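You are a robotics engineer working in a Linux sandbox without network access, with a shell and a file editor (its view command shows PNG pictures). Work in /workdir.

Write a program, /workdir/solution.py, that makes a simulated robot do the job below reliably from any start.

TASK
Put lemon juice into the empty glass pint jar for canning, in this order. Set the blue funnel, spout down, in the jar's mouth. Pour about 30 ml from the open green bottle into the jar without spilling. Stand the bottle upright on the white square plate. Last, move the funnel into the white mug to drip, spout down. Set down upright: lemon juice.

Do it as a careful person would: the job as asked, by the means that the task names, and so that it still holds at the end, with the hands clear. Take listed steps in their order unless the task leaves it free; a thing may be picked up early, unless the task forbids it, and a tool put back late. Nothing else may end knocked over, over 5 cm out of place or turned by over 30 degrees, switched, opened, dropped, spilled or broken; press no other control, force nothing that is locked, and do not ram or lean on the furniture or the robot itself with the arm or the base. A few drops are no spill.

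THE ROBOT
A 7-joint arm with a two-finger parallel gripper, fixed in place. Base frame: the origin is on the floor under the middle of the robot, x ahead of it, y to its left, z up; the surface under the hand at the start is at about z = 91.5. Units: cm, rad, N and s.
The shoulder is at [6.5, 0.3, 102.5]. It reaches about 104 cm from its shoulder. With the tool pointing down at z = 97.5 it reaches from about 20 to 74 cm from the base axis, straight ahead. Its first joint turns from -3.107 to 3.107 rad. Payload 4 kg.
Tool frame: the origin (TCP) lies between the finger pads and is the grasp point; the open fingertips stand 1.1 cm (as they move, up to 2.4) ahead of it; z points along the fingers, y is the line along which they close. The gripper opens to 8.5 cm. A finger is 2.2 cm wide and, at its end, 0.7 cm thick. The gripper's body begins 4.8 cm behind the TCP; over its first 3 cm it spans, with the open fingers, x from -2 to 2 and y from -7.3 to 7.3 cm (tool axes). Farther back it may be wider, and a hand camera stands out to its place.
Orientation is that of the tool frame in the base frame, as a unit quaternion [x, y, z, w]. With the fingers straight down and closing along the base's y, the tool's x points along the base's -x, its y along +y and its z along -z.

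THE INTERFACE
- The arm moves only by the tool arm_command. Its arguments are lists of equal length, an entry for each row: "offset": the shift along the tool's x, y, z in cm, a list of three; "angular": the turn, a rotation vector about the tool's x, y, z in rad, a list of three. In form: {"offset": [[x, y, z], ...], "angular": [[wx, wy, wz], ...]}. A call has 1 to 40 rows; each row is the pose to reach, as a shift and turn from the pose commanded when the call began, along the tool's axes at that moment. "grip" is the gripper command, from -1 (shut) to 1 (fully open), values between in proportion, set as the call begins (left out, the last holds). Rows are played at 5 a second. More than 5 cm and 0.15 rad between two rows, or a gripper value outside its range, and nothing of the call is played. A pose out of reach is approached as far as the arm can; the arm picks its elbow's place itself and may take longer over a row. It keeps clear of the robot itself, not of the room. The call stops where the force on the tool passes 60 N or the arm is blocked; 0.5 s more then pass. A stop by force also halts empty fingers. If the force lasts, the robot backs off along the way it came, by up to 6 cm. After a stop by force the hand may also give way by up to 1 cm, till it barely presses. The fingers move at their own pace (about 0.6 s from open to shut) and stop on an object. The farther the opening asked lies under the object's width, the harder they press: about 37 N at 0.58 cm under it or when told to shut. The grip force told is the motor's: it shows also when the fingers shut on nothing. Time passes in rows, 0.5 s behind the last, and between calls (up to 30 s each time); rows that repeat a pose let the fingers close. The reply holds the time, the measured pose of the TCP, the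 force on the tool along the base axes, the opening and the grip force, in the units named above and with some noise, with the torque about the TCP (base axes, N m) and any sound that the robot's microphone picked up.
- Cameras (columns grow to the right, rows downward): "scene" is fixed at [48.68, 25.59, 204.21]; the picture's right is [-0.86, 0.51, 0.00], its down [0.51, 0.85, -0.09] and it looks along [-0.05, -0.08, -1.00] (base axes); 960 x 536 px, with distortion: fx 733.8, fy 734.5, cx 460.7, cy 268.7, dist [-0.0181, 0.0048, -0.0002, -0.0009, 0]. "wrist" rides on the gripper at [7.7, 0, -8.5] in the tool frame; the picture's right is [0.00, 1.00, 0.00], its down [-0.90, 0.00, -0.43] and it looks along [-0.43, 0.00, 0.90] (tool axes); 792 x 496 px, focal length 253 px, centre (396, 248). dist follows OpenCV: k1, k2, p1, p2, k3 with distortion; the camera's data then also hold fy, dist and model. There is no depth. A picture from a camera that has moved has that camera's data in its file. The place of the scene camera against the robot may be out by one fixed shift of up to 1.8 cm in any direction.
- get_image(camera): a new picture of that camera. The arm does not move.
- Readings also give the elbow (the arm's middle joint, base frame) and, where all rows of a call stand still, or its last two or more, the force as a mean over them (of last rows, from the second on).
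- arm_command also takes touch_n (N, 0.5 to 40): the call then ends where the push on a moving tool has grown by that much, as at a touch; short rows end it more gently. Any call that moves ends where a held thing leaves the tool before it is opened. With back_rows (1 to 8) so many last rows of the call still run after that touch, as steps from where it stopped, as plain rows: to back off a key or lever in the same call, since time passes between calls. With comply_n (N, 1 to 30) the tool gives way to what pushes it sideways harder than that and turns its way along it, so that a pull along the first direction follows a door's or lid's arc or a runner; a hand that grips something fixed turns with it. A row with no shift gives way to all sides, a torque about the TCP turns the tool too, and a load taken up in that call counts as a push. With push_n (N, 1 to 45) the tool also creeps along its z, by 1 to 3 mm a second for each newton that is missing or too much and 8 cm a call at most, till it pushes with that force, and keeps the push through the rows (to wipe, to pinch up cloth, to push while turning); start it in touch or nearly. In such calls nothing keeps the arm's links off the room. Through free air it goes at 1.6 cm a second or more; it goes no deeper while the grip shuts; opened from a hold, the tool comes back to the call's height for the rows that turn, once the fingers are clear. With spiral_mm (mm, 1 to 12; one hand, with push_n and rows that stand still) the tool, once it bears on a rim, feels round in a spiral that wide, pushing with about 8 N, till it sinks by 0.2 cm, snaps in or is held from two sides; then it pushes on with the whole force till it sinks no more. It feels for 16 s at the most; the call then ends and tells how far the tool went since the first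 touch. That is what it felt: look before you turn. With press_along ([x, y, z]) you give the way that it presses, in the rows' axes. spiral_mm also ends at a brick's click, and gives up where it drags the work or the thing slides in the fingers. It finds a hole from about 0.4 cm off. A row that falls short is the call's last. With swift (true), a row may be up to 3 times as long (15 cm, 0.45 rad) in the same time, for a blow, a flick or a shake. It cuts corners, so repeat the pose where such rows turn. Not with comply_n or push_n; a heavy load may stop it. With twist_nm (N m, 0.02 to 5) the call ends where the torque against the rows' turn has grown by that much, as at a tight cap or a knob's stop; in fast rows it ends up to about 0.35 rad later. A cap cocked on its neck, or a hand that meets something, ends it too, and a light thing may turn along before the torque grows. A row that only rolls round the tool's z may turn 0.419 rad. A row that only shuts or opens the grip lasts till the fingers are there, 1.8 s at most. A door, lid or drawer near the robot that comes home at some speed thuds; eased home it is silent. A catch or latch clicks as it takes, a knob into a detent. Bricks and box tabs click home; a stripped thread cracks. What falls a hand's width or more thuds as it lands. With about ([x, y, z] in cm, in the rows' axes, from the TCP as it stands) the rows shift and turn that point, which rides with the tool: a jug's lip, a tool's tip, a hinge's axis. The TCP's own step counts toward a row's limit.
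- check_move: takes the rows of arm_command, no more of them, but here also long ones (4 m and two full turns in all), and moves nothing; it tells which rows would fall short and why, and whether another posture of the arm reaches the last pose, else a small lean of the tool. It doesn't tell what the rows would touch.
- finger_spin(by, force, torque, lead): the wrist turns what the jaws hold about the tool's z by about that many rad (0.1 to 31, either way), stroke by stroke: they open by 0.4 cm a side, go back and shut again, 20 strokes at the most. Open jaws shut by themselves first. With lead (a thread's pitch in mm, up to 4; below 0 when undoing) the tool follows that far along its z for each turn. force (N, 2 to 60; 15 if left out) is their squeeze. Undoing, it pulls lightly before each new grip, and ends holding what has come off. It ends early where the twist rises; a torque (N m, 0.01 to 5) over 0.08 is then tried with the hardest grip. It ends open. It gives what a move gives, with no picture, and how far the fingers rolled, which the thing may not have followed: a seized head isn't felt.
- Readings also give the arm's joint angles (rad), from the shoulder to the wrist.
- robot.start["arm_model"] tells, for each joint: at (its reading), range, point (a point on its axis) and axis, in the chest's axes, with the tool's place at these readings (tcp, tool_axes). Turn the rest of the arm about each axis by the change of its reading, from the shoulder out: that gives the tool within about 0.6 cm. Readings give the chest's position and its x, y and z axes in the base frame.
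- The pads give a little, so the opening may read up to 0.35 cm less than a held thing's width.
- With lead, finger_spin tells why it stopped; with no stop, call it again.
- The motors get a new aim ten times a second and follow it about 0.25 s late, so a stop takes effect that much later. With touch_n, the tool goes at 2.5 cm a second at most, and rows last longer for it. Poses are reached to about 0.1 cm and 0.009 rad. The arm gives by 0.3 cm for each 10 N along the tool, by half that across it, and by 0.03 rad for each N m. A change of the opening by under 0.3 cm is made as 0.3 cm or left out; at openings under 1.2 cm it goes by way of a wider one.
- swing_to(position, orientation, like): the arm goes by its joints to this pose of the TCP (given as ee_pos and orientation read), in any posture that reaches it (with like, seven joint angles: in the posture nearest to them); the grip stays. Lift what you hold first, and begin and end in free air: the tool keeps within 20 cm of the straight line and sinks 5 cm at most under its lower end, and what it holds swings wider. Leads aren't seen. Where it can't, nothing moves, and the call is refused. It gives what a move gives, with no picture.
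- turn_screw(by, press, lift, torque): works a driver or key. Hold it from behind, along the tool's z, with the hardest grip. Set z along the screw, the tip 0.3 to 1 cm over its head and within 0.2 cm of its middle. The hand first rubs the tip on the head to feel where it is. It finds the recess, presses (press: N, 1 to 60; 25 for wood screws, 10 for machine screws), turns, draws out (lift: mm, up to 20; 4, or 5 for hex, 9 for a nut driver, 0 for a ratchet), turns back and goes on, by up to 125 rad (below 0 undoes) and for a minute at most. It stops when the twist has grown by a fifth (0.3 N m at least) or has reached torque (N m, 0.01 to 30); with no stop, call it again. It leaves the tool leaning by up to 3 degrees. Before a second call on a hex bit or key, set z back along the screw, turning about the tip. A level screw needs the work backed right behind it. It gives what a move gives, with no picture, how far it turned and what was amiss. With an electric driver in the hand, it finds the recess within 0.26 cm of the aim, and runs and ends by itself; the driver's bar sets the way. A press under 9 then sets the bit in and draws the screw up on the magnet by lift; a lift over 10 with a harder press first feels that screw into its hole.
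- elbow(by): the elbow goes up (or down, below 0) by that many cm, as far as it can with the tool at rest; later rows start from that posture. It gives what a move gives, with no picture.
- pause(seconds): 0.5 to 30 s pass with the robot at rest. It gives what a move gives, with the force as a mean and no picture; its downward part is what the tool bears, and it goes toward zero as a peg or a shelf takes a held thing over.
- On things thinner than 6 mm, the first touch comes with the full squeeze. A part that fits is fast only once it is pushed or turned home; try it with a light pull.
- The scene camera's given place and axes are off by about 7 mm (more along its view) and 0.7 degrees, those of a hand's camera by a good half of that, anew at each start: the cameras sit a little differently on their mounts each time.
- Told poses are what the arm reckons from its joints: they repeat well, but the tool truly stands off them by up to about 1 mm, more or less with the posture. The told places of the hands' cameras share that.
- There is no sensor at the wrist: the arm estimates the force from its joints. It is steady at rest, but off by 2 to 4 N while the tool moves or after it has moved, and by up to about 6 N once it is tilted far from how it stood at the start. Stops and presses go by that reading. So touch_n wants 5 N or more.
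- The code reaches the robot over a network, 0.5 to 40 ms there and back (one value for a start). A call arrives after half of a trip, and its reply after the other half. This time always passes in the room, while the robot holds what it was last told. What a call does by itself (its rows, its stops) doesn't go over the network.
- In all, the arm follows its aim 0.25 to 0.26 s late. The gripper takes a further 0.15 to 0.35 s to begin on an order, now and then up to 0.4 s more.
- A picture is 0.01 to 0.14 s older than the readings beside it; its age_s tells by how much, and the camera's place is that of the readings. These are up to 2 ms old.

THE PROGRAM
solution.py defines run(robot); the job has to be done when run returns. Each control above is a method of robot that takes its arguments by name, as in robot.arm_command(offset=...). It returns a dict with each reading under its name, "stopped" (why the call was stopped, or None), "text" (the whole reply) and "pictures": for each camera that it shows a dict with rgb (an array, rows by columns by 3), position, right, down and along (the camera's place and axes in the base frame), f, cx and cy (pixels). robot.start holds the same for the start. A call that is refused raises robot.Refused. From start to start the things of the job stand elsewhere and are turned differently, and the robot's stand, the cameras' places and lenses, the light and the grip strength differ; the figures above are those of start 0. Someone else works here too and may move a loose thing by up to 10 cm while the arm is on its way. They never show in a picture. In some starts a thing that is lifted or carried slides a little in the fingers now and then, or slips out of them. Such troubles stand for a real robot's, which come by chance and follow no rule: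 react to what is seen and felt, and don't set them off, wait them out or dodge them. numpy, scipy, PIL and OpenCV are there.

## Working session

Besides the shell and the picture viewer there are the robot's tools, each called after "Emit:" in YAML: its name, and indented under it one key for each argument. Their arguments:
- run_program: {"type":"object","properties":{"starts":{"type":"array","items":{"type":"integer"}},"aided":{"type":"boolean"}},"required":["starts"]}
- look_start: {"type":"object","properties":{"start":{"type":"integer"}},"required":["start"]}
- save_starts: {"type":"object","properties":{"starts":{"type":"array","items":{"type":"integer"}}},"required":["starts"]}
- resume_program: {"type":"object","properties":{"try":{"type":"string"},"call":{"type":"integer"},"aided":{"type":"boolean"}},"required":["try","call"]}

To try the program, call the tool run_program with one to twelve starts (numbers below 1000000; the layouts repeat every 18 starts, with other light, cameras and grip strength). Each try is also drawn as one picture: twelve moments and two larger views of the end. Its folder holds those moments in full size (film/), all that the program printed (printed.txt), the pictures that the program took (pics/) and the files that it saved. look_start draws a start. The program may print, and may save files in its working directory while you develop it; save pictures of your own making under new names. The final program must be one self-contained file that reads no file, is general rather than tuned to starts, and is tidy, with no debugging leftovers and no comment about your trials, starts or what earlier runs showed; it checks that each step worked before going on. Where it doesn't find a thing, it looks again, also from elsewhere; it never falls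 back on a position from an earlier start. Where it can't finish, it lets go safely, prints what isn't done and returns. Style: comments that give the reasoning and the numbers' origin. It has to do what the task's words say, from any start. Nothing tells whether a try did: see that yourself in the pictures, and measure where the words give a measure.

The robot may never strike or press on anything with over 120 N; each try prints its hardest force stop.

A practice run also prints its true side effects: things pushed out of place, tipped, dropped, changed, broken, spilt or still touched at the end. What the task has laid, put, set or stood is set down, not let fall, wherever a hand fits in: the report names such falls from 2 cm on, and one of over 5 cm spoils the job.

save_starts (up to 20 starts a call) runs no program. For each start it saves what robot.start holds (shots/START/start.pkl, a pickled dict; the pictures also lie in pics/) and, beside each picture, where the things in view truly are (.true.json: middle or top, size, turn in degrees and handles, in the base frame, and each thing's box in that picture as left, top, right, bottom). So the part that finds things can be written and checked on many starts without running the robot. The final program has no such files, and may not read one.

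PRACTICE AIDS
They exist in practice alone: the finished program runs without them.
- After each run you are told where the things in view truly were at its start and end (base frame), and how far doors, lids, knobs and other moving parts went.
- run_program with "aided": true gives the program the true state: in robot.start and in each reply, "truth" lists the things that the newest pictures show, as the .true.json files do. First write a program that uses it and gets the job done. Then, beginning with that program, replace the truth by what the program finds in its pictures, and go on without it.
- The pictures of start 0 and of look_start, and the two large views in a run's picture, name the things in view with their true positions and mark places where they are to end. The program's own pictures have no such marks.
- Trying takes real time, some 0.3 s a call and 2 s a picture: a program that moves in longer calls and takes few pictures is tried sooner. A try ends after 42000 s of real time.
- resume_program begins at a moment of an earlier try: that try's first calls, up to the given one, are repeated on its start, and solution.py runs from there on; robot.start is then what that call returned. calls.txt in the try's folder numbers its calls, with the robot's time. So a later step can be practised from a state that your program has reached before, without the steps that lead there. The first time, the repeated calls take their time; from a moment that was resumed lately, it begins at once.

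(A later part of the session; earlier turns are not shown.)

View /tmp/sc0.png

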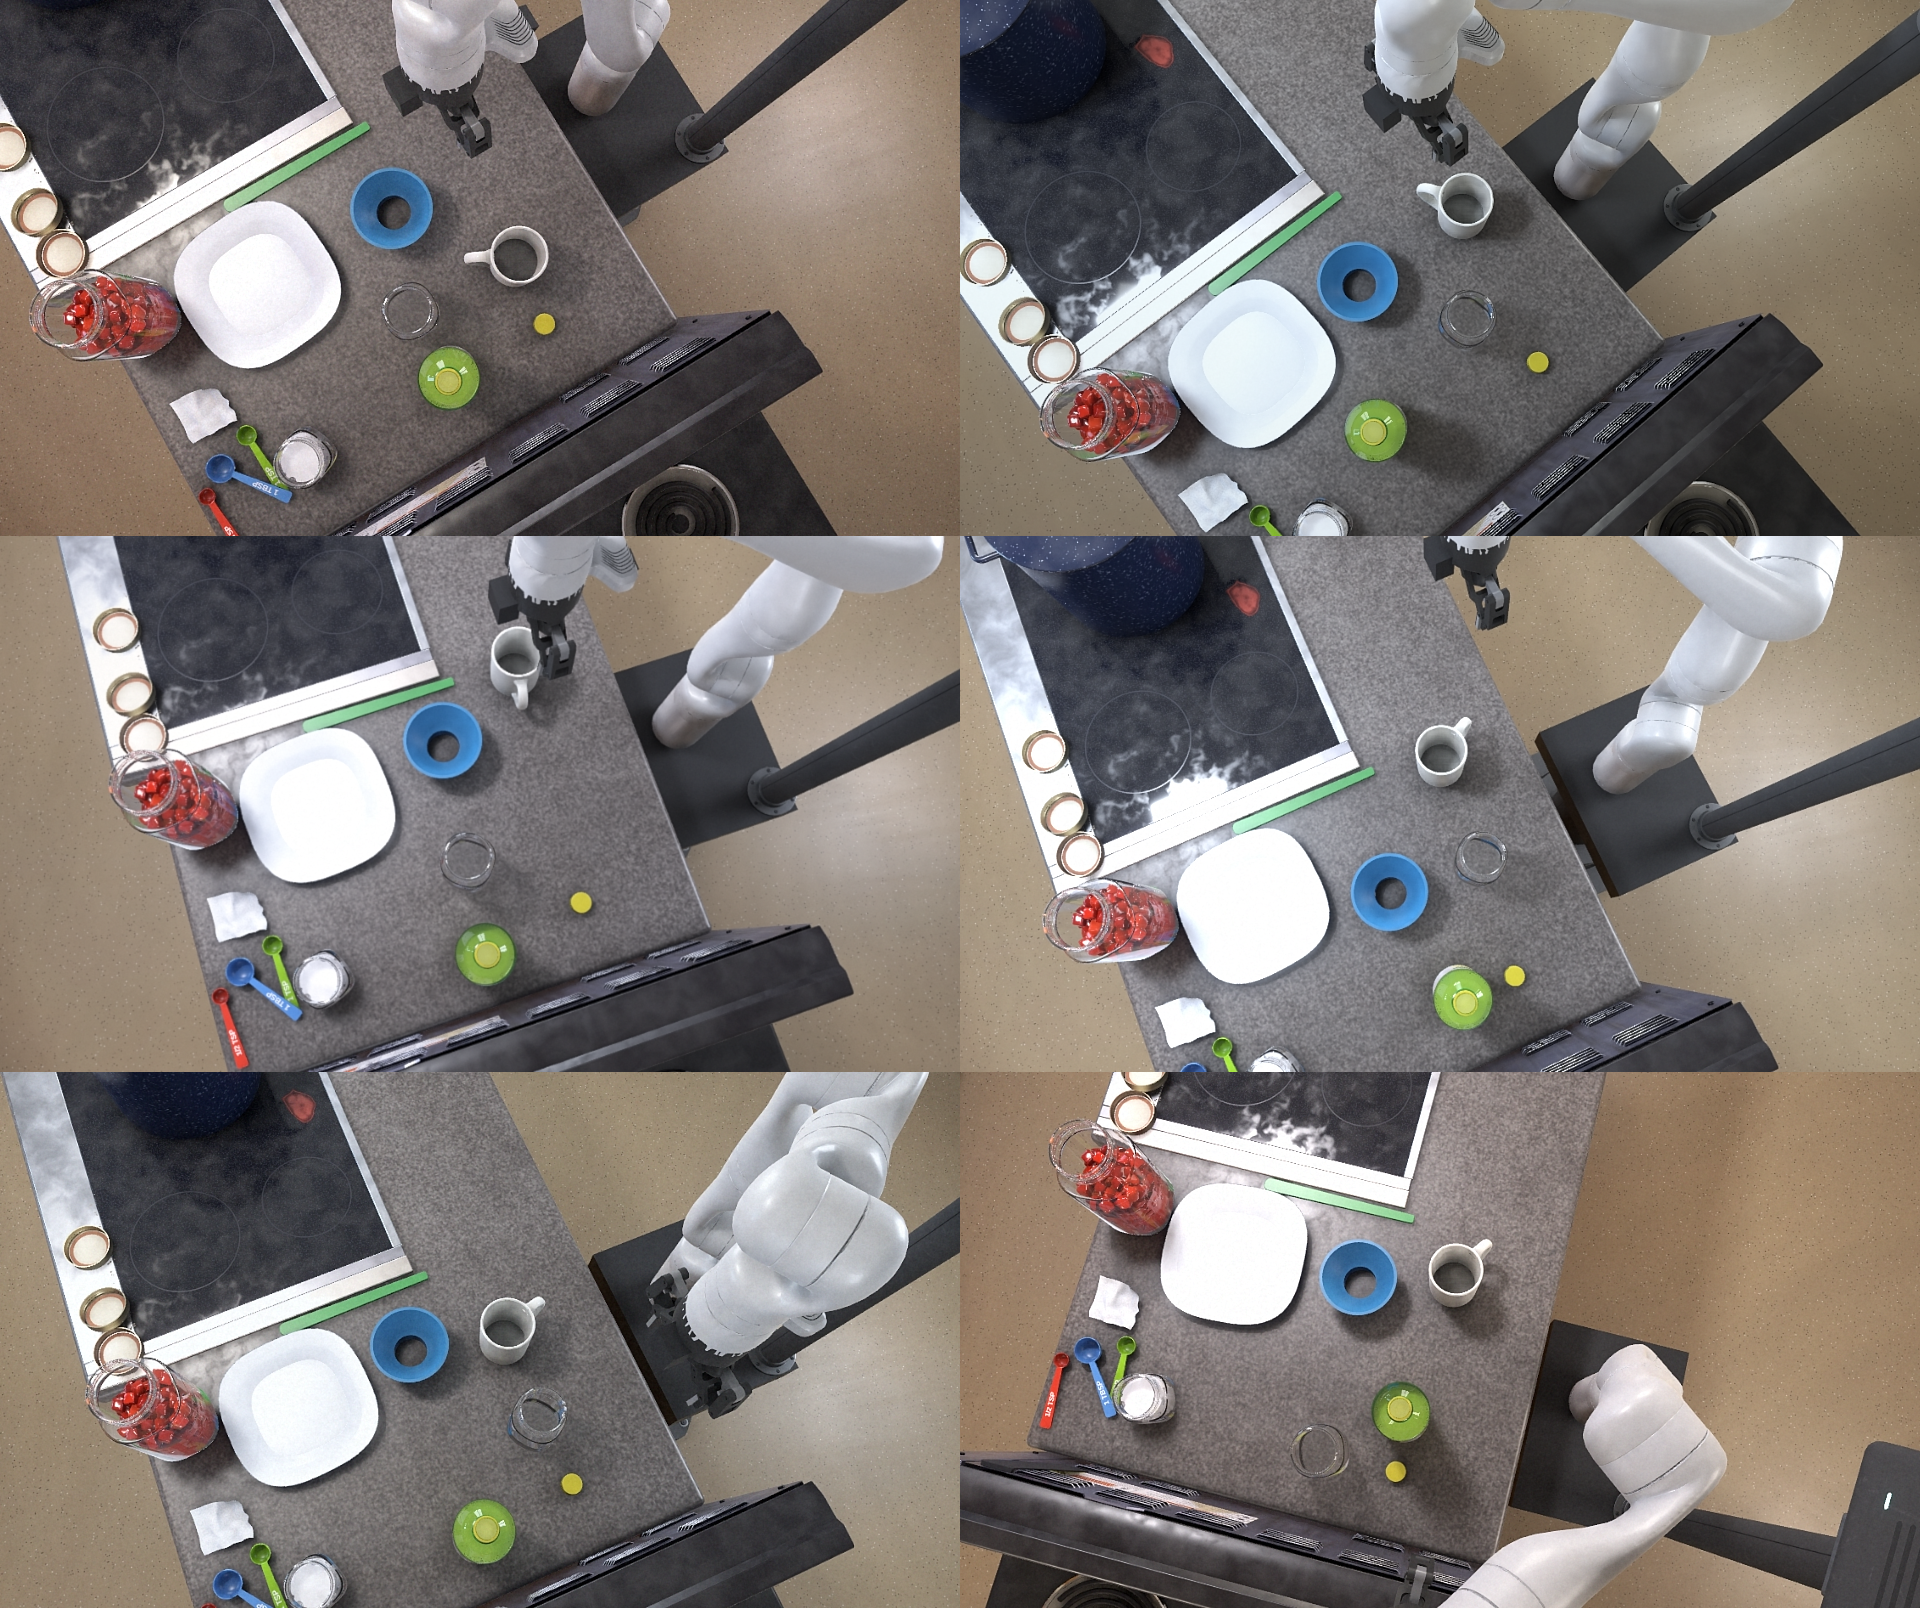

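View /tmp/sc1.png

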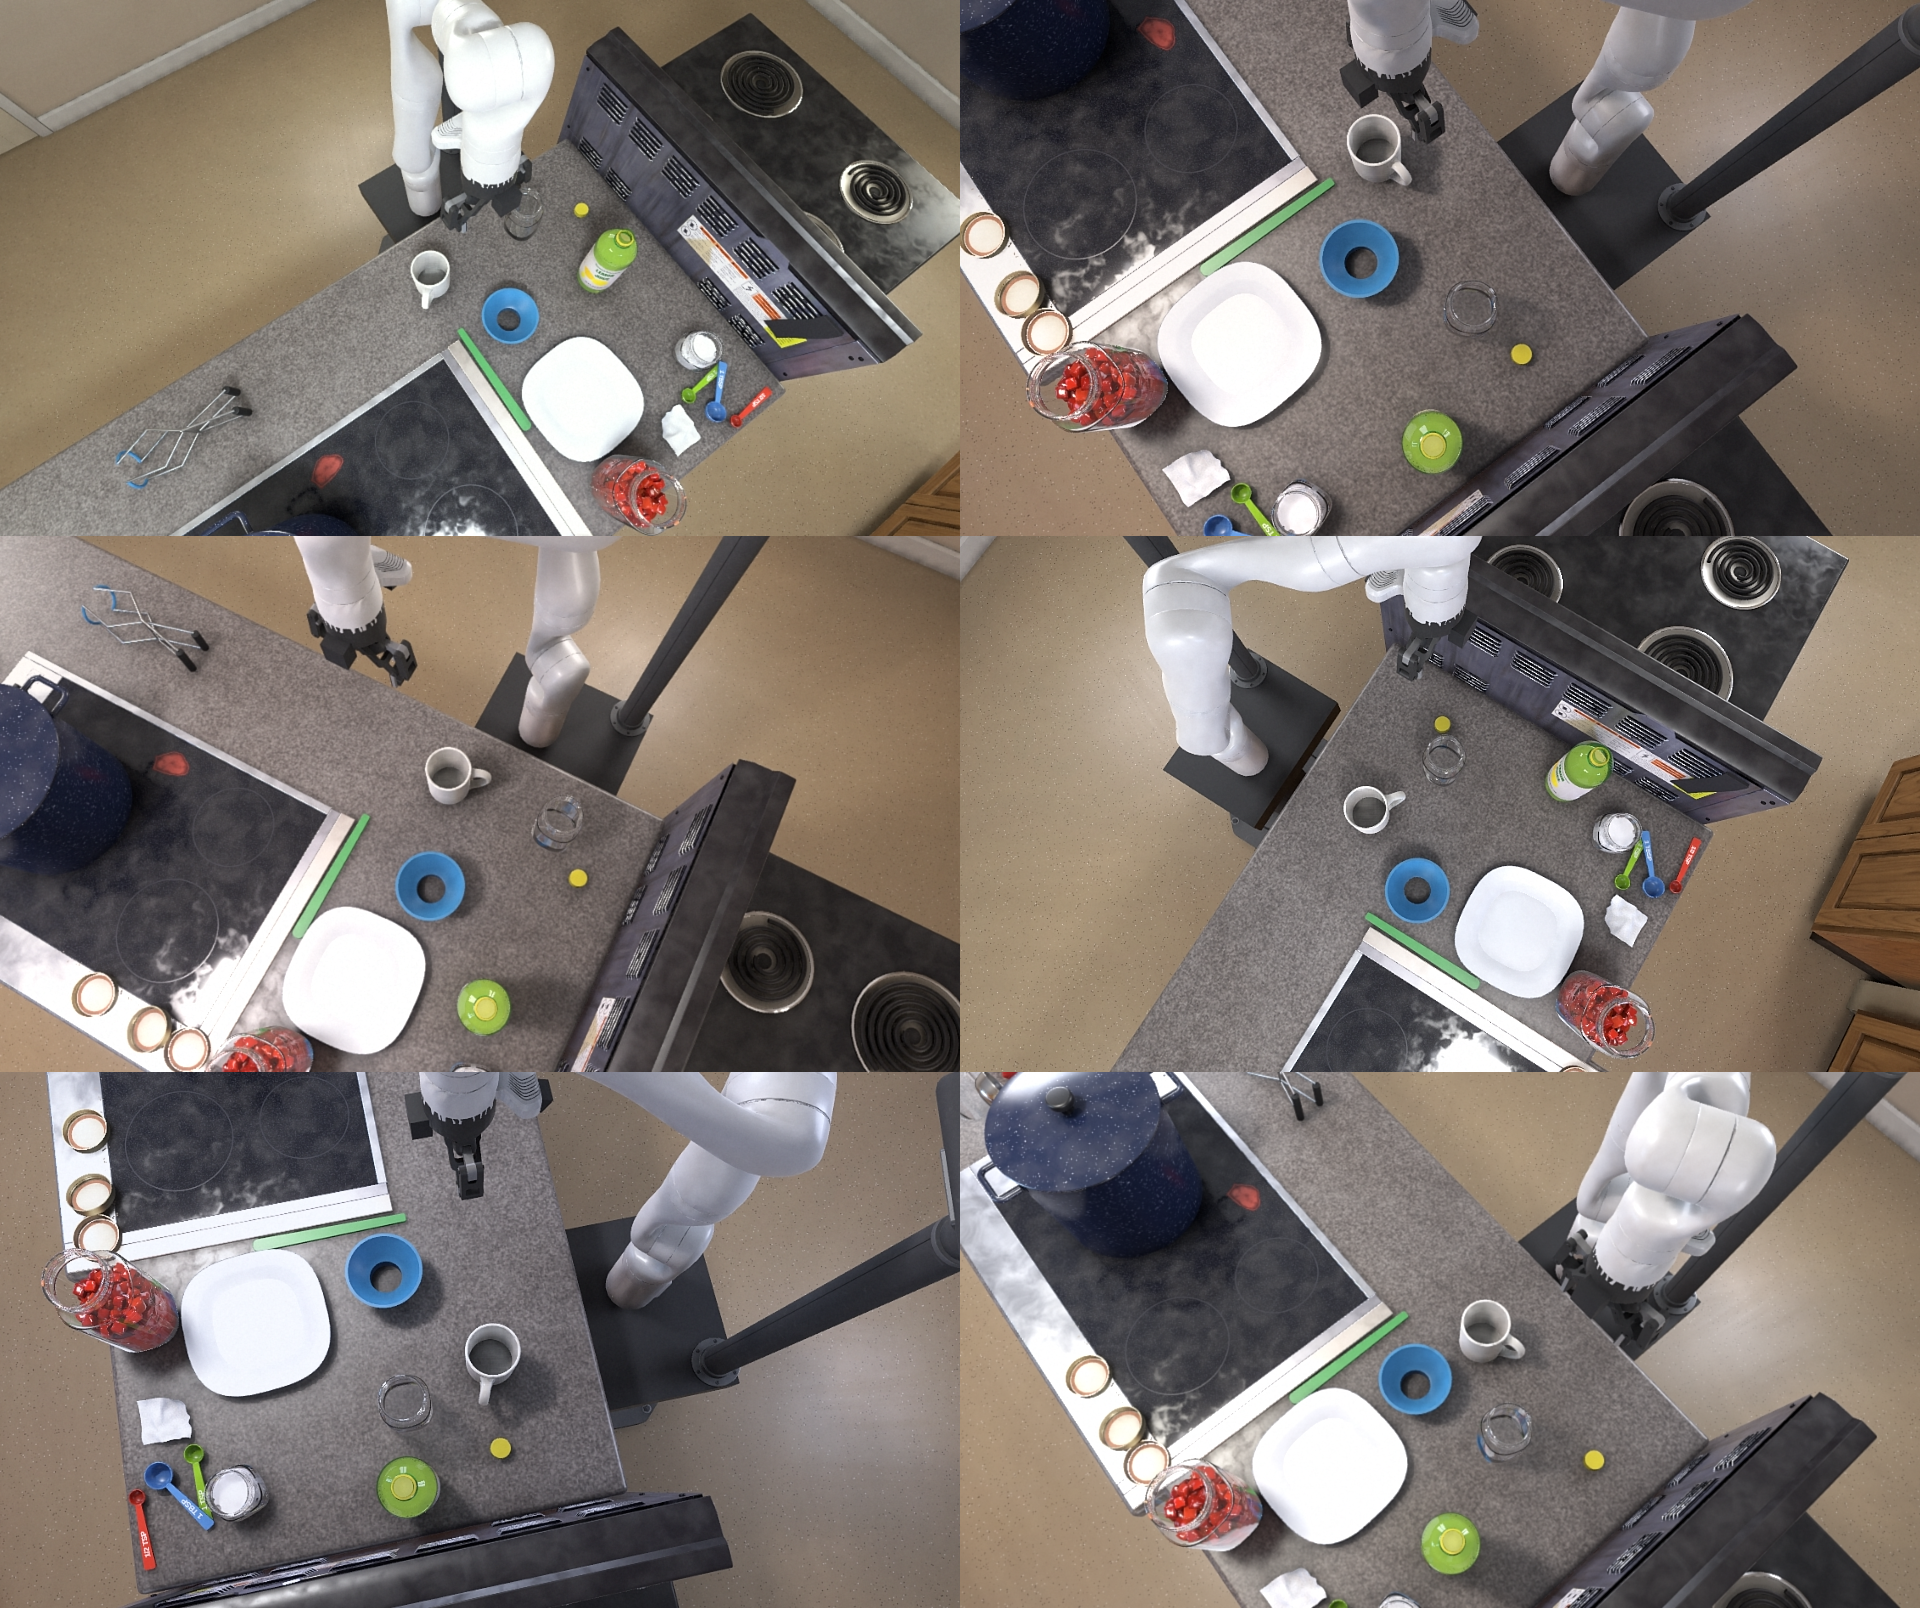

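View /tmp/sc2.png

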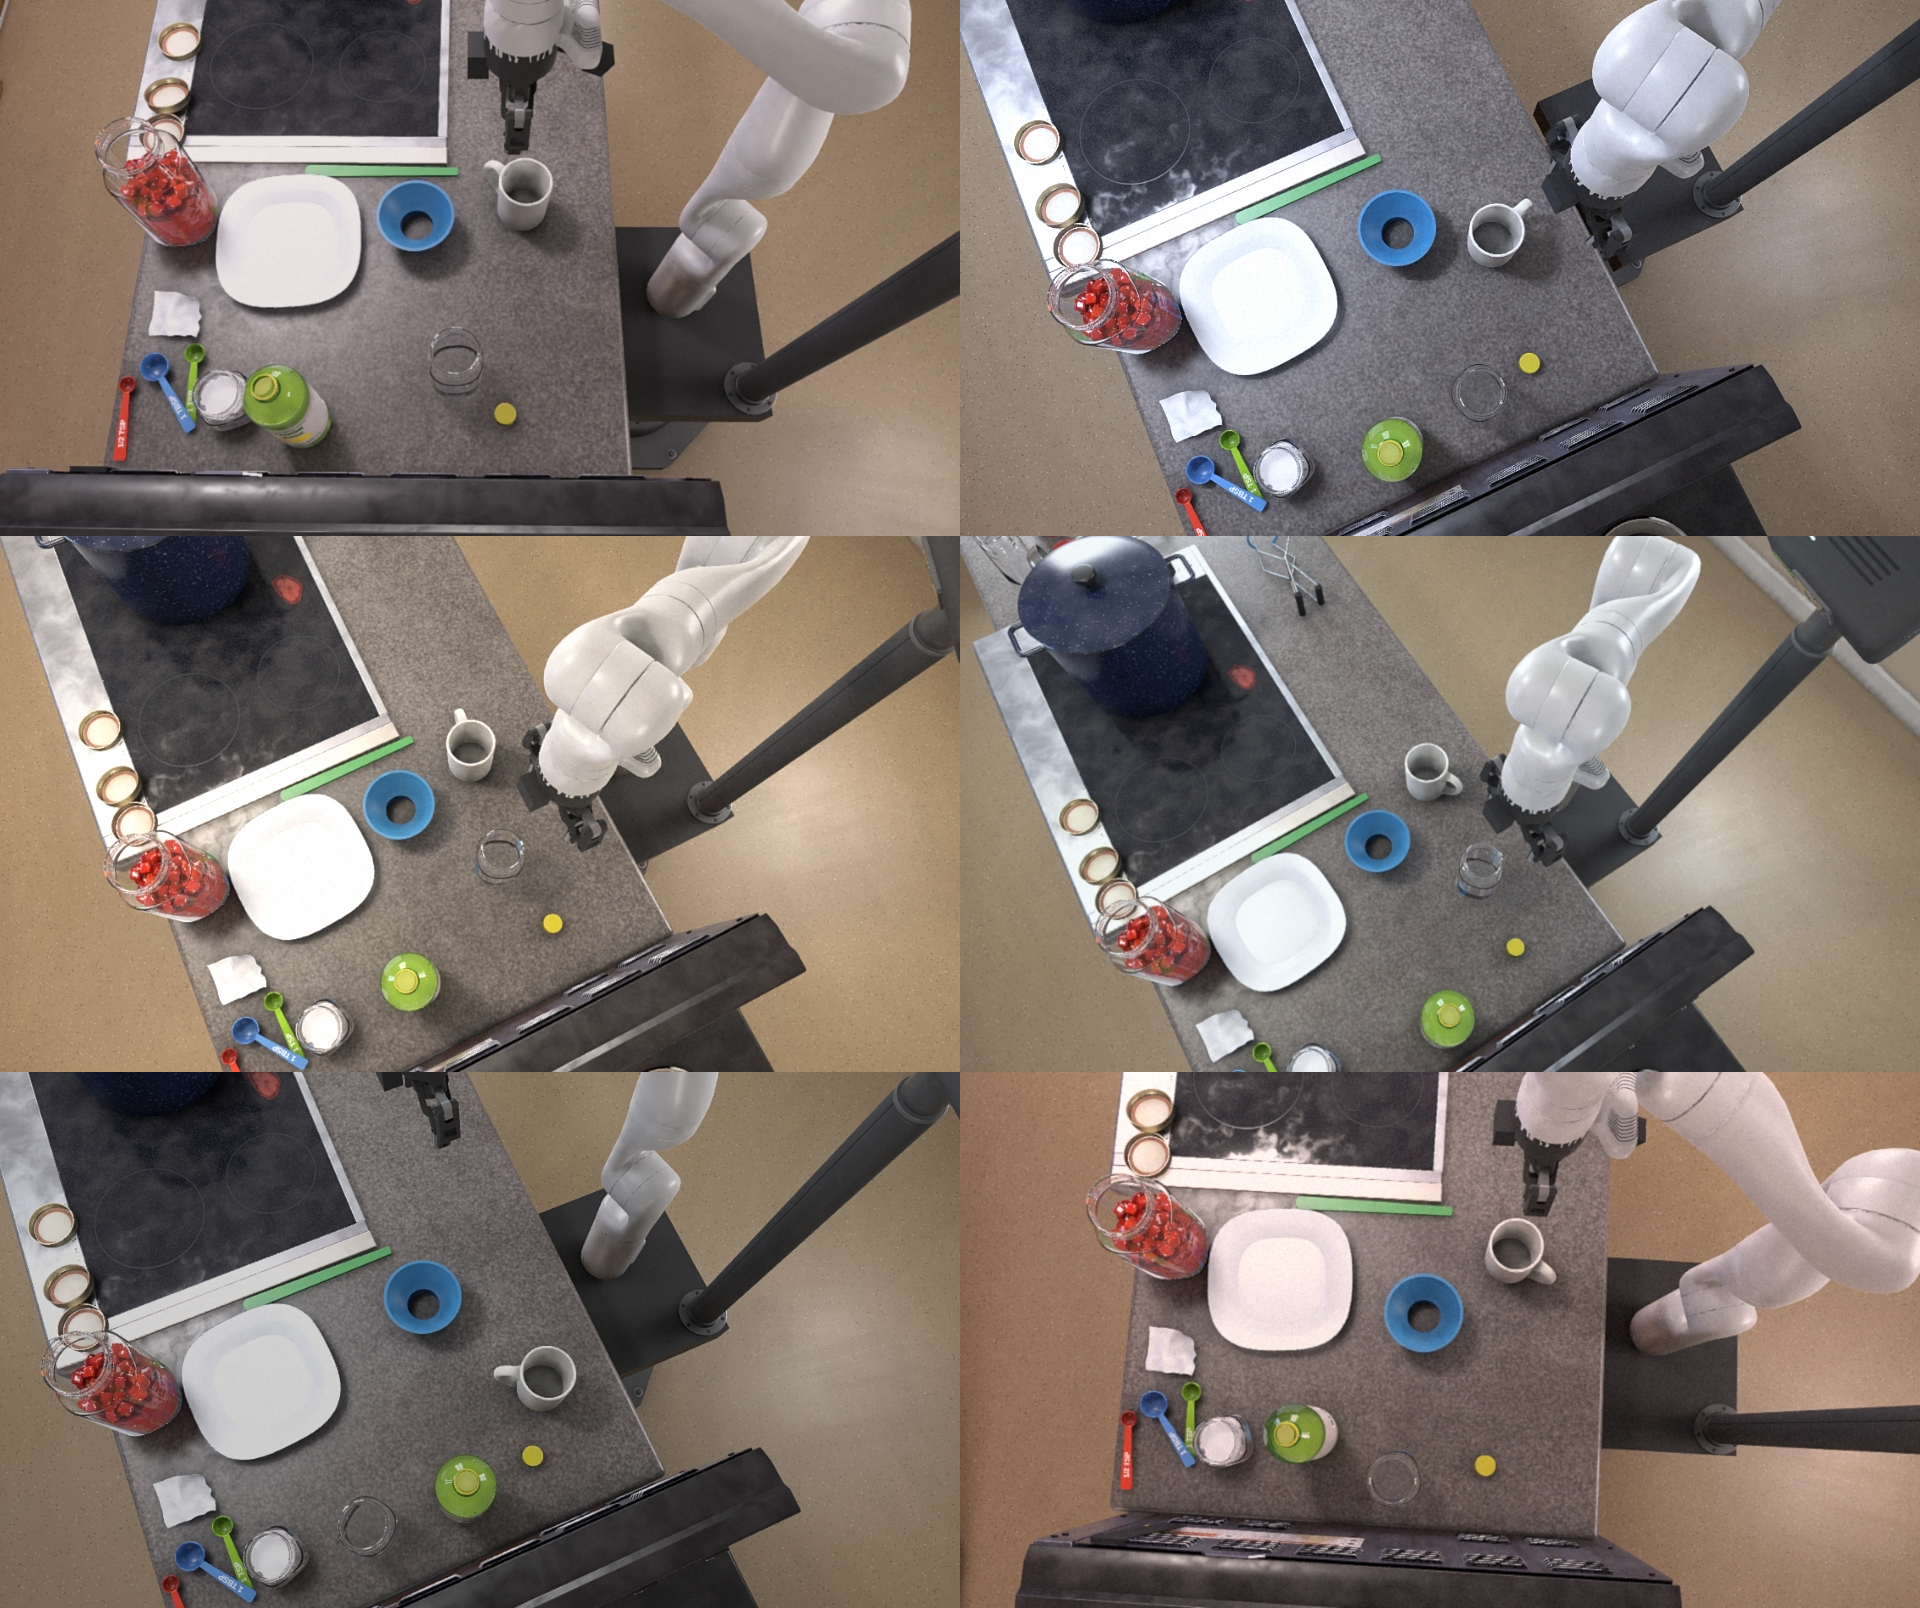

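```bash
cd /workdir; for i in 15 16 17; do cat shots/$i/pics/000_scene.true.json; echo; cat shots/$i/pics/000_wrist.true.json; echo; cat shots/$i/pics/000_scene.json; echo; done; python3 -c "
import pickle
for i in (16,17):
    s=pickle.load(open(f'shots/{i}/start.pkl','rb')); print(s['text'])
"
```

```text
{"time_s": 0.0, "things": [{"name": "canning funnel", "centre": [48.0, -3.6, 94.4], "size": [11.6, 11.3, 5.8], "yaw": -81.0, "tilt": 0, "foot_top_z": [91.5, 97.3], "box": [384, 274, 450, 336]}, {"name": "pint jar", "centre": [35.7, 11.1, 97.9], "size": [7.6, 7.6, 12.8], "yaw": -49.0, "tilt": 0, "foot_top_z": [91.5, 104.3], "box": [496, 305, 543, 365]}, {"name": "lemon juice bottle", "centre": [54.7, 28.9, 103.7], "size": [7.8, 7.8, 24.4], "yaw": 114.0, "tilt": 0, "foot_top_z": [91.5, 115.8], "box": [460, 453, 515, 513]}, {"name": "square plate", "centre": [70.3, -1.7, 92.6], "size": [22.4, 22.4, 2.2], "yaw": -86.0, "tilt": 0, "foot_top_z": [91.5, 93.7], "box": [247, 316, 386, 456]}, {"name": "mug", "centre": [32.3, -8.9, 96.2], "size": [11.6, 7.8, 9.5], "yaw": 118.0, "tilt": 0, "foot_top_z": [91.5, 101.0], "handles": [[29.7, -4.2, 97.0]], "box": [445, 207, 502, 265]}, {"name": "bottle cap", "centre": [37.0, 25.0, 92.2], "size": [3.0, 3.0, 1.5], "yaw": -90.0, "tilt": 0, "foot_top_z": [91.5, 93.0], "box": [546, 402, 564, 421]}, {"name": "second range knob", "centre": [33.0, 45.0, 107.0], "handles": [[33.0, 45.7, 107.0]], "moves": "turns", "axis": [0.0, -1.0, 0.0], "pivot": [33.0, 44.0, 107.0], "now": 0.0, "shut_open": [0.0, 270.0], "box": [668, 498, 687, 513]}, {"name": "first range knob", "centre": [23.0, 45.0, 107.0], "handles": [[23.0, 45.7, 107.0]], "moves": "turns", "axis": [0.0, -1.0, 0.0], "pivot": [23.0, 44.0, 107.0], "now": 0.0, "shut_open": [0.0, 270.0], "box":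 [720, 459, 739, 473]}]}
{"time_s": 0.0, "things": [{"name": "canning funnel", "centre": [48.0, -3.6, 94.4], "size": [11.6, 11.3, 5.8], "yaw": -81.0, "tilt": 0, "foot_top_z": [91.5, 97.3], "box": [255, 233, 327, 294]}, {"name": "pint jar", "centre": [35.7, 11.1, 97.9], "size": [7.6, 7.6, 12.8], "yaw": -49.0, "tilt": 0, "foot_top_z": [91.5, 104.3], "box": [346, 160, 406, 231]}, {"name": "lemon juice bottle", "centre": [54.7, 28.9, 103.7], "size": [7.8, 7.8, 24.4], "yaw": 114.0, "tilt": 0, "foot_top_z": [91.5, 115.8], "box": [453, 265, 525, 401]}, {"name": "square plate", "centre": [70.3, -1.7, 92.6], "size": [22.4, 22.4, 2.2], "yaw": -86.0, "tilt": 0, "foot_top_z": [91.5, 93.7], "box": [290, 305, 377, 383]}, {"name": "mug", "centre": [32.3, -8.9, 96.2], "size": [11.6, 7.8, 9.5], "yaw": 118.0, "tilt": 0, "foot_top_z": [91.5, 101.0], "handles": [[29.7, -4.2, 97.0]], "box": [174, 144, 271, 209]}, {"name": "bottle cap", "centre": [37.0, 25.0, 92.2], "size": [3.0, 3.0, 1.5], "yaw": -90.0, "tilt": 0, "foot_top_z": [91.5, 93.0], "box": [453, 184, 473, 204]}, {"name": "second range knob", "centre": [33.0, 45.0, 107.0], "handles": [[33.0, 45.7, 107.0]], "moves": "turns", "axis": [0.0, -1.0, 0.0], "pivot": [33.0, 44.0, 107.0], "now": 0.0, "shut_open": [0.0, 270.0]}, {"name": "first range knob", "centre": [23.0, 45.0, 107.0], "handles": [[23.0, 45.7, 107.0]], "moves": "turns", "axis": [0.0, -1.0, 0.0], "pivot": [23.0, 44.0, 107.0], "now": 0.0, "shut_open": [0.0, 270.0]}]}
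{"position": [61.54, 31.09, 203.0], "right": [-0.8435, 0.5372, 0.0], "down": [0.4973, 0.7809, -0.378], "along": [-0.2031, -0.3188, -0.9258], "f": 615.9, "cx": 460.7, "cy": 268.7, "fy": 616.4, "dist": [-0.0181, 0.0048, -0.0002, -0.0009, 0], "model": "radial", "age_s": 0.083}
{"time_s": 0.0, "things": [{"name": "canning funnel", "centre": [43.0, 1.9, 94.4], "size": [11.6, 11.3, 5.8], "yaw": 178.0, "tilt": 0, "foot_top_z": [91.5, 97.3], "box": [383, 188, 462, 262]}, {"name": "pint jar", "centre": [62.7, 30.3, 97.9], "size": [7.6, 7.6, 12.8], "yaw": 35.0, "tilt": 0, "foot_top_z": [91.5, 104.3], "box": [337, 423, 401, 485]}, {"name": "lemon juice bottle", "centre": [48.7, 31.3, 103.7], "size": [7.8, 7.8, 24.4], "yaw": -77.0, "tilt": 0, "foot_top_z": [91.5, 115.8], "box": [434, 382, 497, 452]}, {"name": "square plate", "centre": [70.3, 3.3, 92.6], "size": [22.4, 22.4, 2.2], "yaw": -86.0, "tilt": 0, "foot_top_z": [91.5, 93.7], "box": [181, 231, 341, 388]}, {"name": "mug", "centre": [32.9, 19.9, 96.2], "size": [11.6, 7.8, 9.5], "yaw": -30.0, "tilt": 0, "foot_top_z": [91.5, 101.0], "handles": [[37.5, 17.2, 97.0]], "box": [494, 274, 576, 339]}, {"name": "bubble remover", "centre": [56.7, -9.4, 91.8], "size": [25.0, 2.2, 0.6], "yaw": 0.0, "tilt": 0, "foot_top_z": [91.5, 92.1], "box": [243, 174, 392, 238]}]}
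{"time_s": 0.0, "things": [{"name": "canning funnel", "centre": [43.0, 1.9, 94.4], "size": [11.6, 11.3, 5.8], "yaw": 178.0, "tilt": 0, "foot_top_z": [91.5, 97.3], "box": [435, 194, 512, 265]}, {"name": "pint jar", "centre": [62.7, 30.3, 97.9], "size": [7.6, 7.6, 12.8], "yaw": 35.0, "tilt": 0, "foot_top_z": [91.5, 104.3], "box": [570, 294, 663, 373]}, {"name": "lemon juice bottle", "centre": [48.7, 31.3, 103.7], "size": [7.8, 7.8, 24.4], "yaw": -77.0, "tilt": 0, "foot_top_z": [91.5, 115.8], "box": [598, 230, 792, 358]}, {"name": "square plate", "centre": [70.3, 3.3, 92.6], "size": [22.4, 22.4, 2.2], "yaw": -86.0, "tilt": 0, "foot_top_z": [91.5, 93.7], "box": [406, 300, 495, 378]}, {"name": "mug", "centre": [32.9, 19.9, 96.2], "size": [11.6, 7.8, 9.5], "yaw": -30.0, "tilt": 0, "foot_top_z": [91.5, 101.0], "handles": [[37.5, 17.2, 97.0]], "box": [570, 118, 684, 201]}, {"name": "bubble remover", "centre": [56.7, -9.4, 91.8], "size": [25.0, 2.2, 0.6], "yaw": 0.0, "tilt": 0, "foot_top_z": [91.5, 92.1], "box": [394, 226, 404, 334]}]}
{"position": [52.67, 37.67, 203.04], "right": [-0.9266, 0.3759, 0.0], "down": [0.3602, 0.8877, -0.2867], "along": [-0.1078, -0.2657, -0.958], "f": 732.7, "cx": 460.7, "cy": 268.7, "fy": 733.4, "dist": [-0.0181, 0.0048, -0.0002, -0.0009, 0], "model": "radial", "age_s": 0.088}
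{"time_s": 0.0, "things": [{"name": "canning funnel", "centre": [47.7, 2.9, 94.4], "size": [11.6, 11.3, 5.8], "yaw": 2.0, "tilt": 0, "foot_top_z": [91.5, 97.3], "box": [424, 201, 503, 280]}, {"name": "pint jar", "centre": [50.5, 27.3, 97.9], "size": [7.6, 7.6, 12.8], "yaw": -163.0, "tilt": 0, "foot_top_z": [91.5, 104.3], "box": [406, 378, 462, 435]}, {"name": "lemon juice bottle", "centre": [63.5, 21.7, 103.7], "size": [7.8, 7.8, 24.4], "yaw": 63.0, "tilt": 0, "foot_top_z": [91.5, 115.8], "box": [303, 332, 379, 392]}, {"name": "square plate", "centre": [70.3, -1.7, 92.6], "size": [22.4, 22.4, 2.2], "yaw": -86.0, "tilt": 0, "foot_top_z": [91.5, 93.7], "box": [247, 136, 392, 278]}, {"name": "mug", "centre": [33.3, -6.2, 96.2], "size": [11.6, 7.8, 9.5], "yaw": 146.0, "tilt": 0, "foot_top_z": [91.5, 101.0], "handles": [[28.9, -3.2, 97.0]], "box": [525, 146, 596, 213]}, {"name": "bubble remover", "centre": [56.7, -14.4, 91.8], "size": [25.0, 2.2, 0.6], "yaw": 0.0, "tilt": 0, "foot_top_z": [91.5, 92.1], "box": [335, 124, 492, 144]}]}
{"time_s": 0.0, "things": [{"name": "canning funnel", "centre": [47.7, 2.9, 94.4], "size": [11.6, 11.3, 5.8], "yaw": 2.0, "tilt": 0, "foot_top_z": [91.5, 97.3], "box": [441, 221, 515, 286]}, {"name": "pint jar", "centre": [50.5, 27.3, 97.9], "size": [7.6, 7.6, 12.8], "yaw": -163.0, "tilt": 0, "foot_top_z": [91.5, 104.3], "box": [577, 236, 686, 313]}, {"name": "lemon juice bottle", "centre": [63.5, 21.7, 103.7], "size": [7.8, 7.8, 24.4], "yaw": 63.0, "tilt": 0, "foot_top_z": [91.5, 115.8], "box": [531, 295, 629, 372]}, {"name": "square plate", "centre": [70.3, -1.7, 92.6], "size": [22.4, 22.4, 2.2], "yaw": -86.0, "tilt": 0, "foot_top_z": [91.5, 93.7], "box": [384, 297, 489, 376]}, {"name": "mug", "centre": [33.3, -6.2, 96.2], "size": [11.6, 7.8, 9.5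], "yaw": 146.0, "tilt": 0, "foot_top_z": [91.5, 101.0], "handles": [[28.9, -3.2, 97.0]], "box": [389, 122, 456, 209]}, {"name": "bubble remover", "centre": [56.7, -14.4, 91.8], "size": [25.0, 2.2, 0.6], "yaw": 0.0, "tilt": 0, "foot_top_z": [91.5, 92.1], "box": [369, 223, 383, 332]}]}
{"position": [46.82, 20.47, 205.79], "right": [-0.9984, -0.0563, 0.0], "down": [-0.0559, 0.9909, -0.1223], "along": [0.0069, -0.1221, -0.9925], "f": 733.8, "cx": 460.7, "cy": 268.7, "fy": 734.5, "dist": [-0.0181, 0.0048, -0.0002, -0.0009, 0], "model": "radial", "age_s": 0.048}
time: 0.0
ee_pos: [36.15, -10.23, 125.39]
orientation: [-0.001, 1.0, 0.001, -0.001]
force: [0.0, 0.0, 0.0]
ft_torque: [0.0, 0.0, 0.0]
opening: 8.51
grip_force: 0.1
joint angles: [0.267, 0.059, 0.67, 1.134, -0.04, 1.96, -2.752]
elbow: [9.02, 0.1, 144.48]
chest position: [0.01, -0.0, 102.46]
chest axes: [[1.0, 0.0, 0.0], [0.0, 1.0, 0.0], [0.0, 0.0, 1.0]]
time: 0.0
ee_pos: [36.13, -10.49, 125.37]
orientation: [0.001, 1.0, -0.001, 0.0]
force: [0.0, 0.0, 0.0]
ft_torque: [0.0, 0.0, 0.0]
opening: 8.51
grip_force: 0.0
joint angles: [0.258, 0.061, 0.668, 1.134, -0.038, 1.96, -2.747]
elbow: [9.01, 0.09, 144.51]
chest position: [-0.01, -0.02, 102.48]
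chest axes: [[1.0, 0.0, 0.0], [0.0, 1.0, 0.0], [0.0, 0.0, 1.0]]
```

```bash
mkdir -p /workdir/dev; cd /workdir/dev; cat > common.py <<'EOF'
import numpy as np, cv2, json, pickle
from scipy.spatial.transform import Rotation as Rot
def load(i): return pickle.load(open(f'/workdir/shots/{i}/start.pkl','rb'))
def truth(i):
    T={}
    for c in ['scene','wrist']:
        for t in json.load(open(f'/workdir/shots/{i}/pics/000_{c}.true.json'))['things']: T[t['name']]=t
    return T
def camK(p):
    return np.array([[p['f'],0,p['cx']],[0,p.get('fy',p['f']),p['cy']],[0,0,1.]]), np.array(p.get('dist',[0,0,0,0,0]),float)
def camR(p): return np.array([p['right'],p['down'],p['along']],float)
def proj(p,X):
    K,d=camK(p); X=np.asarray(X,float).reshape(-1,3)
    Y=(X-np.array(p['position']))@camR(p).T
    return cv2.projectPoints(Y,np.zeros(3),np.zeros(3),K,d)[0].reshape(-1,2)
def ray(p,uv):
    K,d=camK(p); n=cv2.undistortPoints(np.asarray(uv,float).reshape(-1,1,2),K,d).reshape(-1,2)
    return np.c_[n,np.ones(len(n))]@camR(p)
def onz(p,uv,z):
    r=ray(p,uv); c=np.array(p['position']); return c+r*((z-c[2])/r[:,2])[:,None]
def ony(p,uv,y):
    r=ray(p,uv); c=np.array(p['position']); return c+r*((y-c[1])/r[:,1])[:,None]
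def tri(ps,uvs):
    A=np.zeros((3,3));b=np.zeros(3)
    for p,uv in zip(ps,uvs):
        r=ray(p,uv)[0]; r/=np.linalg.norm(r); M=np.eye(3)-np.outer(r,r); A+=M; b+=M@np.array(p['position'])
    return np.linalg.solve(A,b)
def loadpic(path):
    p=json.load(open(path[:-4]+'.json')); p['rgb']=cv2.imread(path)[:,:,::-1].copy(); return p
EOF
python3 -c "
from common import *
p=load(0)['pictures']['scene']
print(onz(p,[[675,318],[525,60],[330,535]],91.5))
p6=load(6)['pictures']['scene']
a=onz(p6,[[560,142],[783,380]],91.5);print(a)
print(ony(p6,[[583,57],[880,362],[612,30],[918,338]],a[:,1].mean()))
p9=load(9)['pictures']['scene']
a=onz(p9,[[1395-960,648-536],[1710-960,825-536]],91.5);print(a)
print(ony(p9,[[1790-960,803-536],[1820-960,762-536]],a[:,1].mean()))
for i in range(18):
    T=truth(i); o=np.array(T['square plate']['centre'][:2])-[70.3,-1.7]
    print(i,o.round(0),*[ (n[:3],tuple((np.array(T[n]['centre'][:2])-o).round(1).tolist())) for n in ['canning funnel','pint jar','lemon juice bottle','mug']])
"

```

```text
[[18.8715289  39.91415599 91.5       ]
 [17.42202252 -6.80310641 91.5       ]
 [80.51576282 40.79825405 91.5       ]]
[[18.65964164 34.19891496 91.5       ]
 [92.07910434 37.77279643 91.5       ]]
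[[ 16.06149708  35.98585569 117.39450802]
 [ 91.19605973  35.98585569 119.8124385 ]
 [ 20.45470893  35.98585569 128.17628442]
 [ 88.68089427  35.98585569 129.06838678]]
[[23.86438508 34.1781354  91.5       ]
 [96.82291911 35.93277856 91.5       ]]
[[ 95.38831757  35.05545698 119.50930652]
 [ 89.62563073  35.05545698 133.7940232 ]]
0 [0. 5.] ('can', (47.7, -0.5)) ('pin', (52.8, 13.7)) ('lem', (52.5, 24.0)) ('mug', (37.5, 13.9))
1 [ 0. -5.] ('can', (50.8, -0.8)) ('pin', (41.9, 13.6)) ('lem', (61.2, 17.6)) ('mug', (32.3, -1.4))
2 [0. 0.] ('can', (49.2, -4.2)) ('pin', (51.4, 14.4)) ('lem', (53.4, 27.4)) ('mug', (35.0, -10.8))
3 [5. 0.] ('can', (49.6, 5.5)) ('pin', (34.9, 6.6)) ('lem', (46.0, 23.4)) ('mug', (32.1, -11.7))
4 [5. 0.] ('can', (51.5, -3.0)) ('pin', (38.6, 14.8)) ('lem', (52.6, 26.5)) ('mug', (35.6, 0.1))
5 [ 0. -5.] ('can', (49.7, -1.9)) ('pin', (48.3, 24.7)) ('lem', (37.9, 16.7)) ('mug', (34.6, -7.2))
6 [0. 0.] ('can', (48.7, -4.7)) ('pin', (32.1, 11.0)) ('lem', (51.3, 17.3)) ('mug', (33.2, -14.5))
7 [ 0. -5.] ('can', (48.4, -0.7)) ('pin', (39.7, 15.2)) ('lem', (55.3, 26.5)) ('mug', (36.3, -11.3))
8 [ 0. -5.] ('can', (50.9, 2.7)) ('pin', (31.1, 17.4)) ('lem', (64.0, 19.2)) ('mug', (31.3, -2.1))
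9 [5. 0.] ('can', (50.0, -5.4)) ('pin', (41.5, 17.7)) ('lem', (63.6, 27.8)) ('mug', (35.4, 3.7))
10 [0. 0.] ('can', (49.1, -4.6)) ('pin', (49.6, 16.1)) ('lem', (50.9, 28.1)) ('mug', (36.4, 13.2))
11 [0. 5.] ('can', (51.5, -3.0)) ('pin', (46.4, 12.8)) ('lem', (64.2, 20.1)) ('mug', (37.0, -0.4))
12 [0. 0.] ('can', (50.5, -4.0)) ('pin', (44.1, 18.9)) ('lem', (65.8, 26.1)) ('mug', (35.4, -8.9))
13 [5. 5.] ('can', (46.9, -1.5)) ('pin', (46.3, 25.7)) ('lem', (60.1, 27.4)) ('mug', (32.4, 5.2))
14 [0. 0.] ('can', (51.5, -3.0)) ('pin', (40.6, 12.2)) ('lem', (61.0, 23.8)) ('mug', (36.5, -8.1))
15 [0. 0.] ('can', (48.0, -3.6)) ('pin', (35.7, 11.1)) ('lem', (54.7, 28.9)) ('mug', (32.3, -8.9))
16 [0. 5.] ('can', (43.0, -3.1)) ('pin', (62.7, 25.3)) ('lem', (48.7, 26.3)) ('mug', (32.9, 14.9))
17 [0. 0.] ('can', (47.7, 2.9)) ('pin', (50.5, 27.3)) ('lem', (63.5, 21.7)) ('mug', (33.3, -6.2))
```

```bash
cd /workdir/dev; cat > lib0.py <<'EOF'
import numpy as np, cv2, json, pickle
from scipy.spatial.transform import Rotation as Rot
np.set_printoptions(precision=3,suppress=True,linewidth=160)
def frame(yaw,pitch,roll=0.):
    """tool z heads along yaw, pitch below level; tool x (camera side) up/back"""
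    y,p=np.radians(yaw),np.radians(pitch)
    z=np.array([np.cos(y)*np.cos(p),np.sin(y)*np.cos(p),-np.sin(p)])
    x=np.array([np.cos(y)*np.sin(p),np.sin(y)*np.sin(p),np.cos(p)])
    return np.c_[x,np.cross(z,x),z]@Rot.from_rotvec([0,0,np.radians(roll)]).as_matrix()
class Arm:
    def __init__(s,robot): s.r=robot; s.s=robot.start; s.n=0
    @property
    def p(s): return np.array(s.s['ee_pos'],float)
    @property
    def R(s): return Rot.from_quat(s.s['orientation']).as_matrix()
    def rows(s,poses,**kw):
        p0,R0=s.p,s.R
        s.s=s.r.arm_command(offset=[(R0.T@(p-p0)).tolist() for p,R in poses],angular=[Rot.from_matrix(R0.T@R).as_rotvec().tolist() for p,R in poses],**kw)
        if s.s['stopped']: print('STOP',s.s['stopped'])
        return s.s
    def move(s,p,R=None,step=3.5,astep=0.12,**kw):
        p=np.array(p,float); R=s.R if R is None else R
        p0,R0=s.p,s.R; w=Rot.from_matrix(R0.T@R).as_rotvec()
        n=int(max(1,np.ceil(np.linalg.norm(p-p0)/step),np.ceil(np.linalg.norm(w)/astep)))
        P=[(p0+(p-p0)*k/n,R0@Rot.from_rotvec(w*k/n).as_matrix()) for k in range(1,n+1)]
        for i in range(0,n,40):
            s.rows(P[i:i+40],**kw)
            if s.s['stopped']: break
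        return s.s
    def swing(s,p,R,like=None):
        kw={} if like is None else dict(like=list(like))
        s.s=s.r.swing_to(position=list(map(float,p)),orientation=Rot.from_matrix(R).as_quat().tolist(),**kw); return s.s
    def grip(s,g,n=1): return s.rows([(s.p,s.R)]*n,grip=g)
    def pic(s,cam='wrist'):
        o=s.r.get_image(camera=cam); s.last=o; return o['pictures'][cam]
EOF
cat > e1.py <<'EOF'
def run(robot):
    print(json.dumps(robot.start['truth']))
    a=Arm(robot)
    print([m for m in dir(robot) if not m.startswith('_')])
    o=a.move([37,3,128]); print(o['text']); print(o.keys(), o.get('pictures',{}).keys())
    o=robot.pause(seconds=1); print(o['text'])
    o=robot.get_image(camera='wrist'); print(o['text']); print(o.keys())
    a.move([47.7,4.5,108]); a.pic()
    a.move([47.7,4.5,118]); a.move([52.8,16,116]); a.pic()
    a.move([52.8,16,126]); a.move([52.5,25,126]); a.pic()
    a.move([45,0,126])
    print(robot.check_move(offset=[[0,0,0]],angular=[[0,0,3.0]])['text'])
    o=a.swing([45,-5,122],frame(40,60)); print(o['text']); a.pic()
    o=a.move([47,2,112],frame(70,25)); print(o['text']); a.pic()
    o=a.move([50,8,112],frame(70,5)); print(o['text']); a.pic(); a.pic('scene')
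    o=a.move([47,-8,106],frame(70,5)); print(o['text']); a.pic()
    for k in range(5):
        o=robot.pause(seconds=1); print(o['force'],o['ft_torque'])
    o=robot.pause(seconds=10); print(o['text'])
EOF
cat lib0.py e1.py > ../solution.py
```

```text
(no output)
```

Emit:
run_program:
  starts: [0]
  aided: true

```text
start 0: the program ran to its end; ended at 41 s after 28 calls; force stops 0; side effects: none; picture: runs/002_start0/film.png
truly, at the start (base frame, cm): canning funnel middle [47.7, 4.5, 94.4], turned 11.0 degrees; pint jar middle [52.8, 18.7, 97.9], turned -180.0 degrees; lemon juice bottle middle [52.5, 29.0, 103.7], turned 20.0 degrees; square plate middle [70.3, 3.3, 92.6], turned -86.0 degrees; mug middle [37.5, 18.9, 96.2], turned -30.0 degrees; bubble remover middle [56.7, -9.4, 91.8], turned 0.0 degrees; bottle cap middle [37.0, 30.0, 92.2], turned -90.0 degrees
truly, at the end (base frame, cm): canning funnel middle [47.7, 4.5, 94.4], turned 11.0 degrees; pint jar middle [52.8, 18.7, 97.9], turned -180.0 degrees; lemon juice bottle middle [52.5, 29.0, 103.7], turned 20.0 degrees; square plate middle [70.3, 3.3, 92.6], turned -86.0 degrees; mug middle [37.5, 18.9, 96.2], turned -30.0 degrees; bubble remover middle [56.7, -9.4, 91.8], turned 0.0 degrees; bottle cap middle [37.0, 30.0, 92.2], turned -90.0 degrees; half-gallon jar middle [87.8, -1.3, 102.7], turned -84.0 degrees
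truly, parts that move: rubber strap turns from 0 (shut) to 120 (open) degrees: 0 at the start, 0 to 0 on the way, 0 at the end
oint angles: [2.192, -0.126, 1.937, 1.04, 0.131, 2.053, 2.95]
elbow: [9.9, -2.99, 144.3]
chest position: [-0.01, 0.0, 102.49]
chest axes: [[1.0, 0.0, 0.0], [0.0, 1.0, 0.0], [0.0, 0.0, 1.0]]
taken
dict_keys(['stopped', 'text', 'taken', 'truth', 'pictures'])
every row is in reach
time: 17.4
ee_pos: [44.99, -5.04, 121.99]
orientation: [0.907, 0.332, 0.244, -0.088]
force: [0.2, 0.3, -0.6]
ft_torque: [-0.1, -0.04, 0.12]
opening: 8.53
grip_force: 0.0
joint angles: [0.894, -0.122, 1.258, 1.468, -0.344, 1.456, 1.073]
elbow: [3.89, -4.11, 144.32]
chest position: [-0.01, 0.0, 102.49]
chest axes: [[1.0, 0.0, 0.0], [0.0, 1.0, 0.0], [0.0, 0.0, 1.0]]
time: 19.4
ee_pos: [47.06, 2.05, 112.01]
orientation: [0.692, 0.482, 0.44, -0.309]
force: [-0.6, 2.5, -1.0]
ft_torque: [-0.14, -0.12, -0.17]
opening: 8.53
grip_force: 0.2
joint angles: [1.585, -0.709, 1.749, 1.855, -0.501, 1.061, 1.717]
elbow: [7.69, -26.89, 134.81]
joints allow a turn about the tool's z of: [5.236, -2.967]
chest position: [-0.01, 0.0, 102.49]
chest axes: [[1.0, 0.0, 0.0], [0.0, 1.0, 0.0], [0.0, 0.0, 1.0]]
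time: 20.6
ee_pos: [49.95, 8.07, 111.95]
orientation: [0.605, 0.423, 0.552, -0.388]
force: [2.1, 2.4, -1.9]
ft_torque: [0.25, -0.21, 0.09]
opening: 8.53
grip_force: 0.1
joint angles: [1.738, -1.03, 1.723, 2.009, -0.689, 0.764, 1.974]
elbow: [13.19, -35.0, 124.69]
joints allow a turn about the tool's z of: [5.411, -2.793]
chest position: [0.0, 0.0, 102.49]
chest axes: [[1.0, 0.0, -0.0001], [0.0, 1.0, 0.0], [0.0001, 0.0, 1.0]]
time: 22.9
ee_pos: [47.03, -8.01, 106.11]
orientation: [0.605, 0.423, 0.553, -0.387]
force: [2.0, 2.6, -1.5]
ft_torque: [0.08, -0.16, 0.1]
opening: 8.53
grip_force: 0.2
joint angles: [1.562, -1.157, 1.906, 1.759, -0.435, 1.18, 1.946]
elbow: [7.11, -38.3, 119.9]
joints allow a turn about the tool's z of: [5.585, -2.618]
chest position: [-0.01, 0.0, 102.49]
chest axes: [[1.0, 0.0, 0.0], [0.0, 1.0, 0.0], [0.0, 0.0, 1.0]]
[2.1, 2.4, -1.6] [0.1, -0.17, 0.11]
[2.1, 2.5, -1.6] [0.08, -0.14, 0.13]
[2.0, 2.5, -1.6] [0.1, -0.15, 0.15]
[2.1, 2.4, -1.6] [0.08, -0.15, 0.14]
[2.1, 2.4, -1.6] [0.1, -0.14, 0.13]
time: 41.0
ee_pos: [47.03, -8.02, 106.1]
orientation: [0.605, 0.423, 0.553, -0.387]
force: [2.0, 2.4, -1.5]
mean force: [2.05, 2.42, -1.56]
ft_torque: [0.09, -0.16, 0.12]
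opening: 8.53
grip_force: 0.1
joint angles: [1.562, -1.157, 1.906, 1.759, -0.435, 1.18, 1.946]
elbow: [7.11, -38.3, 119.9]
chest position: [-0.01, 0.0, 102.49]
chest axes: [[1.0, 0.0, 0.0], [0.0, 1.0, 0.0], [0.0, 0.0, 1.0]]
```

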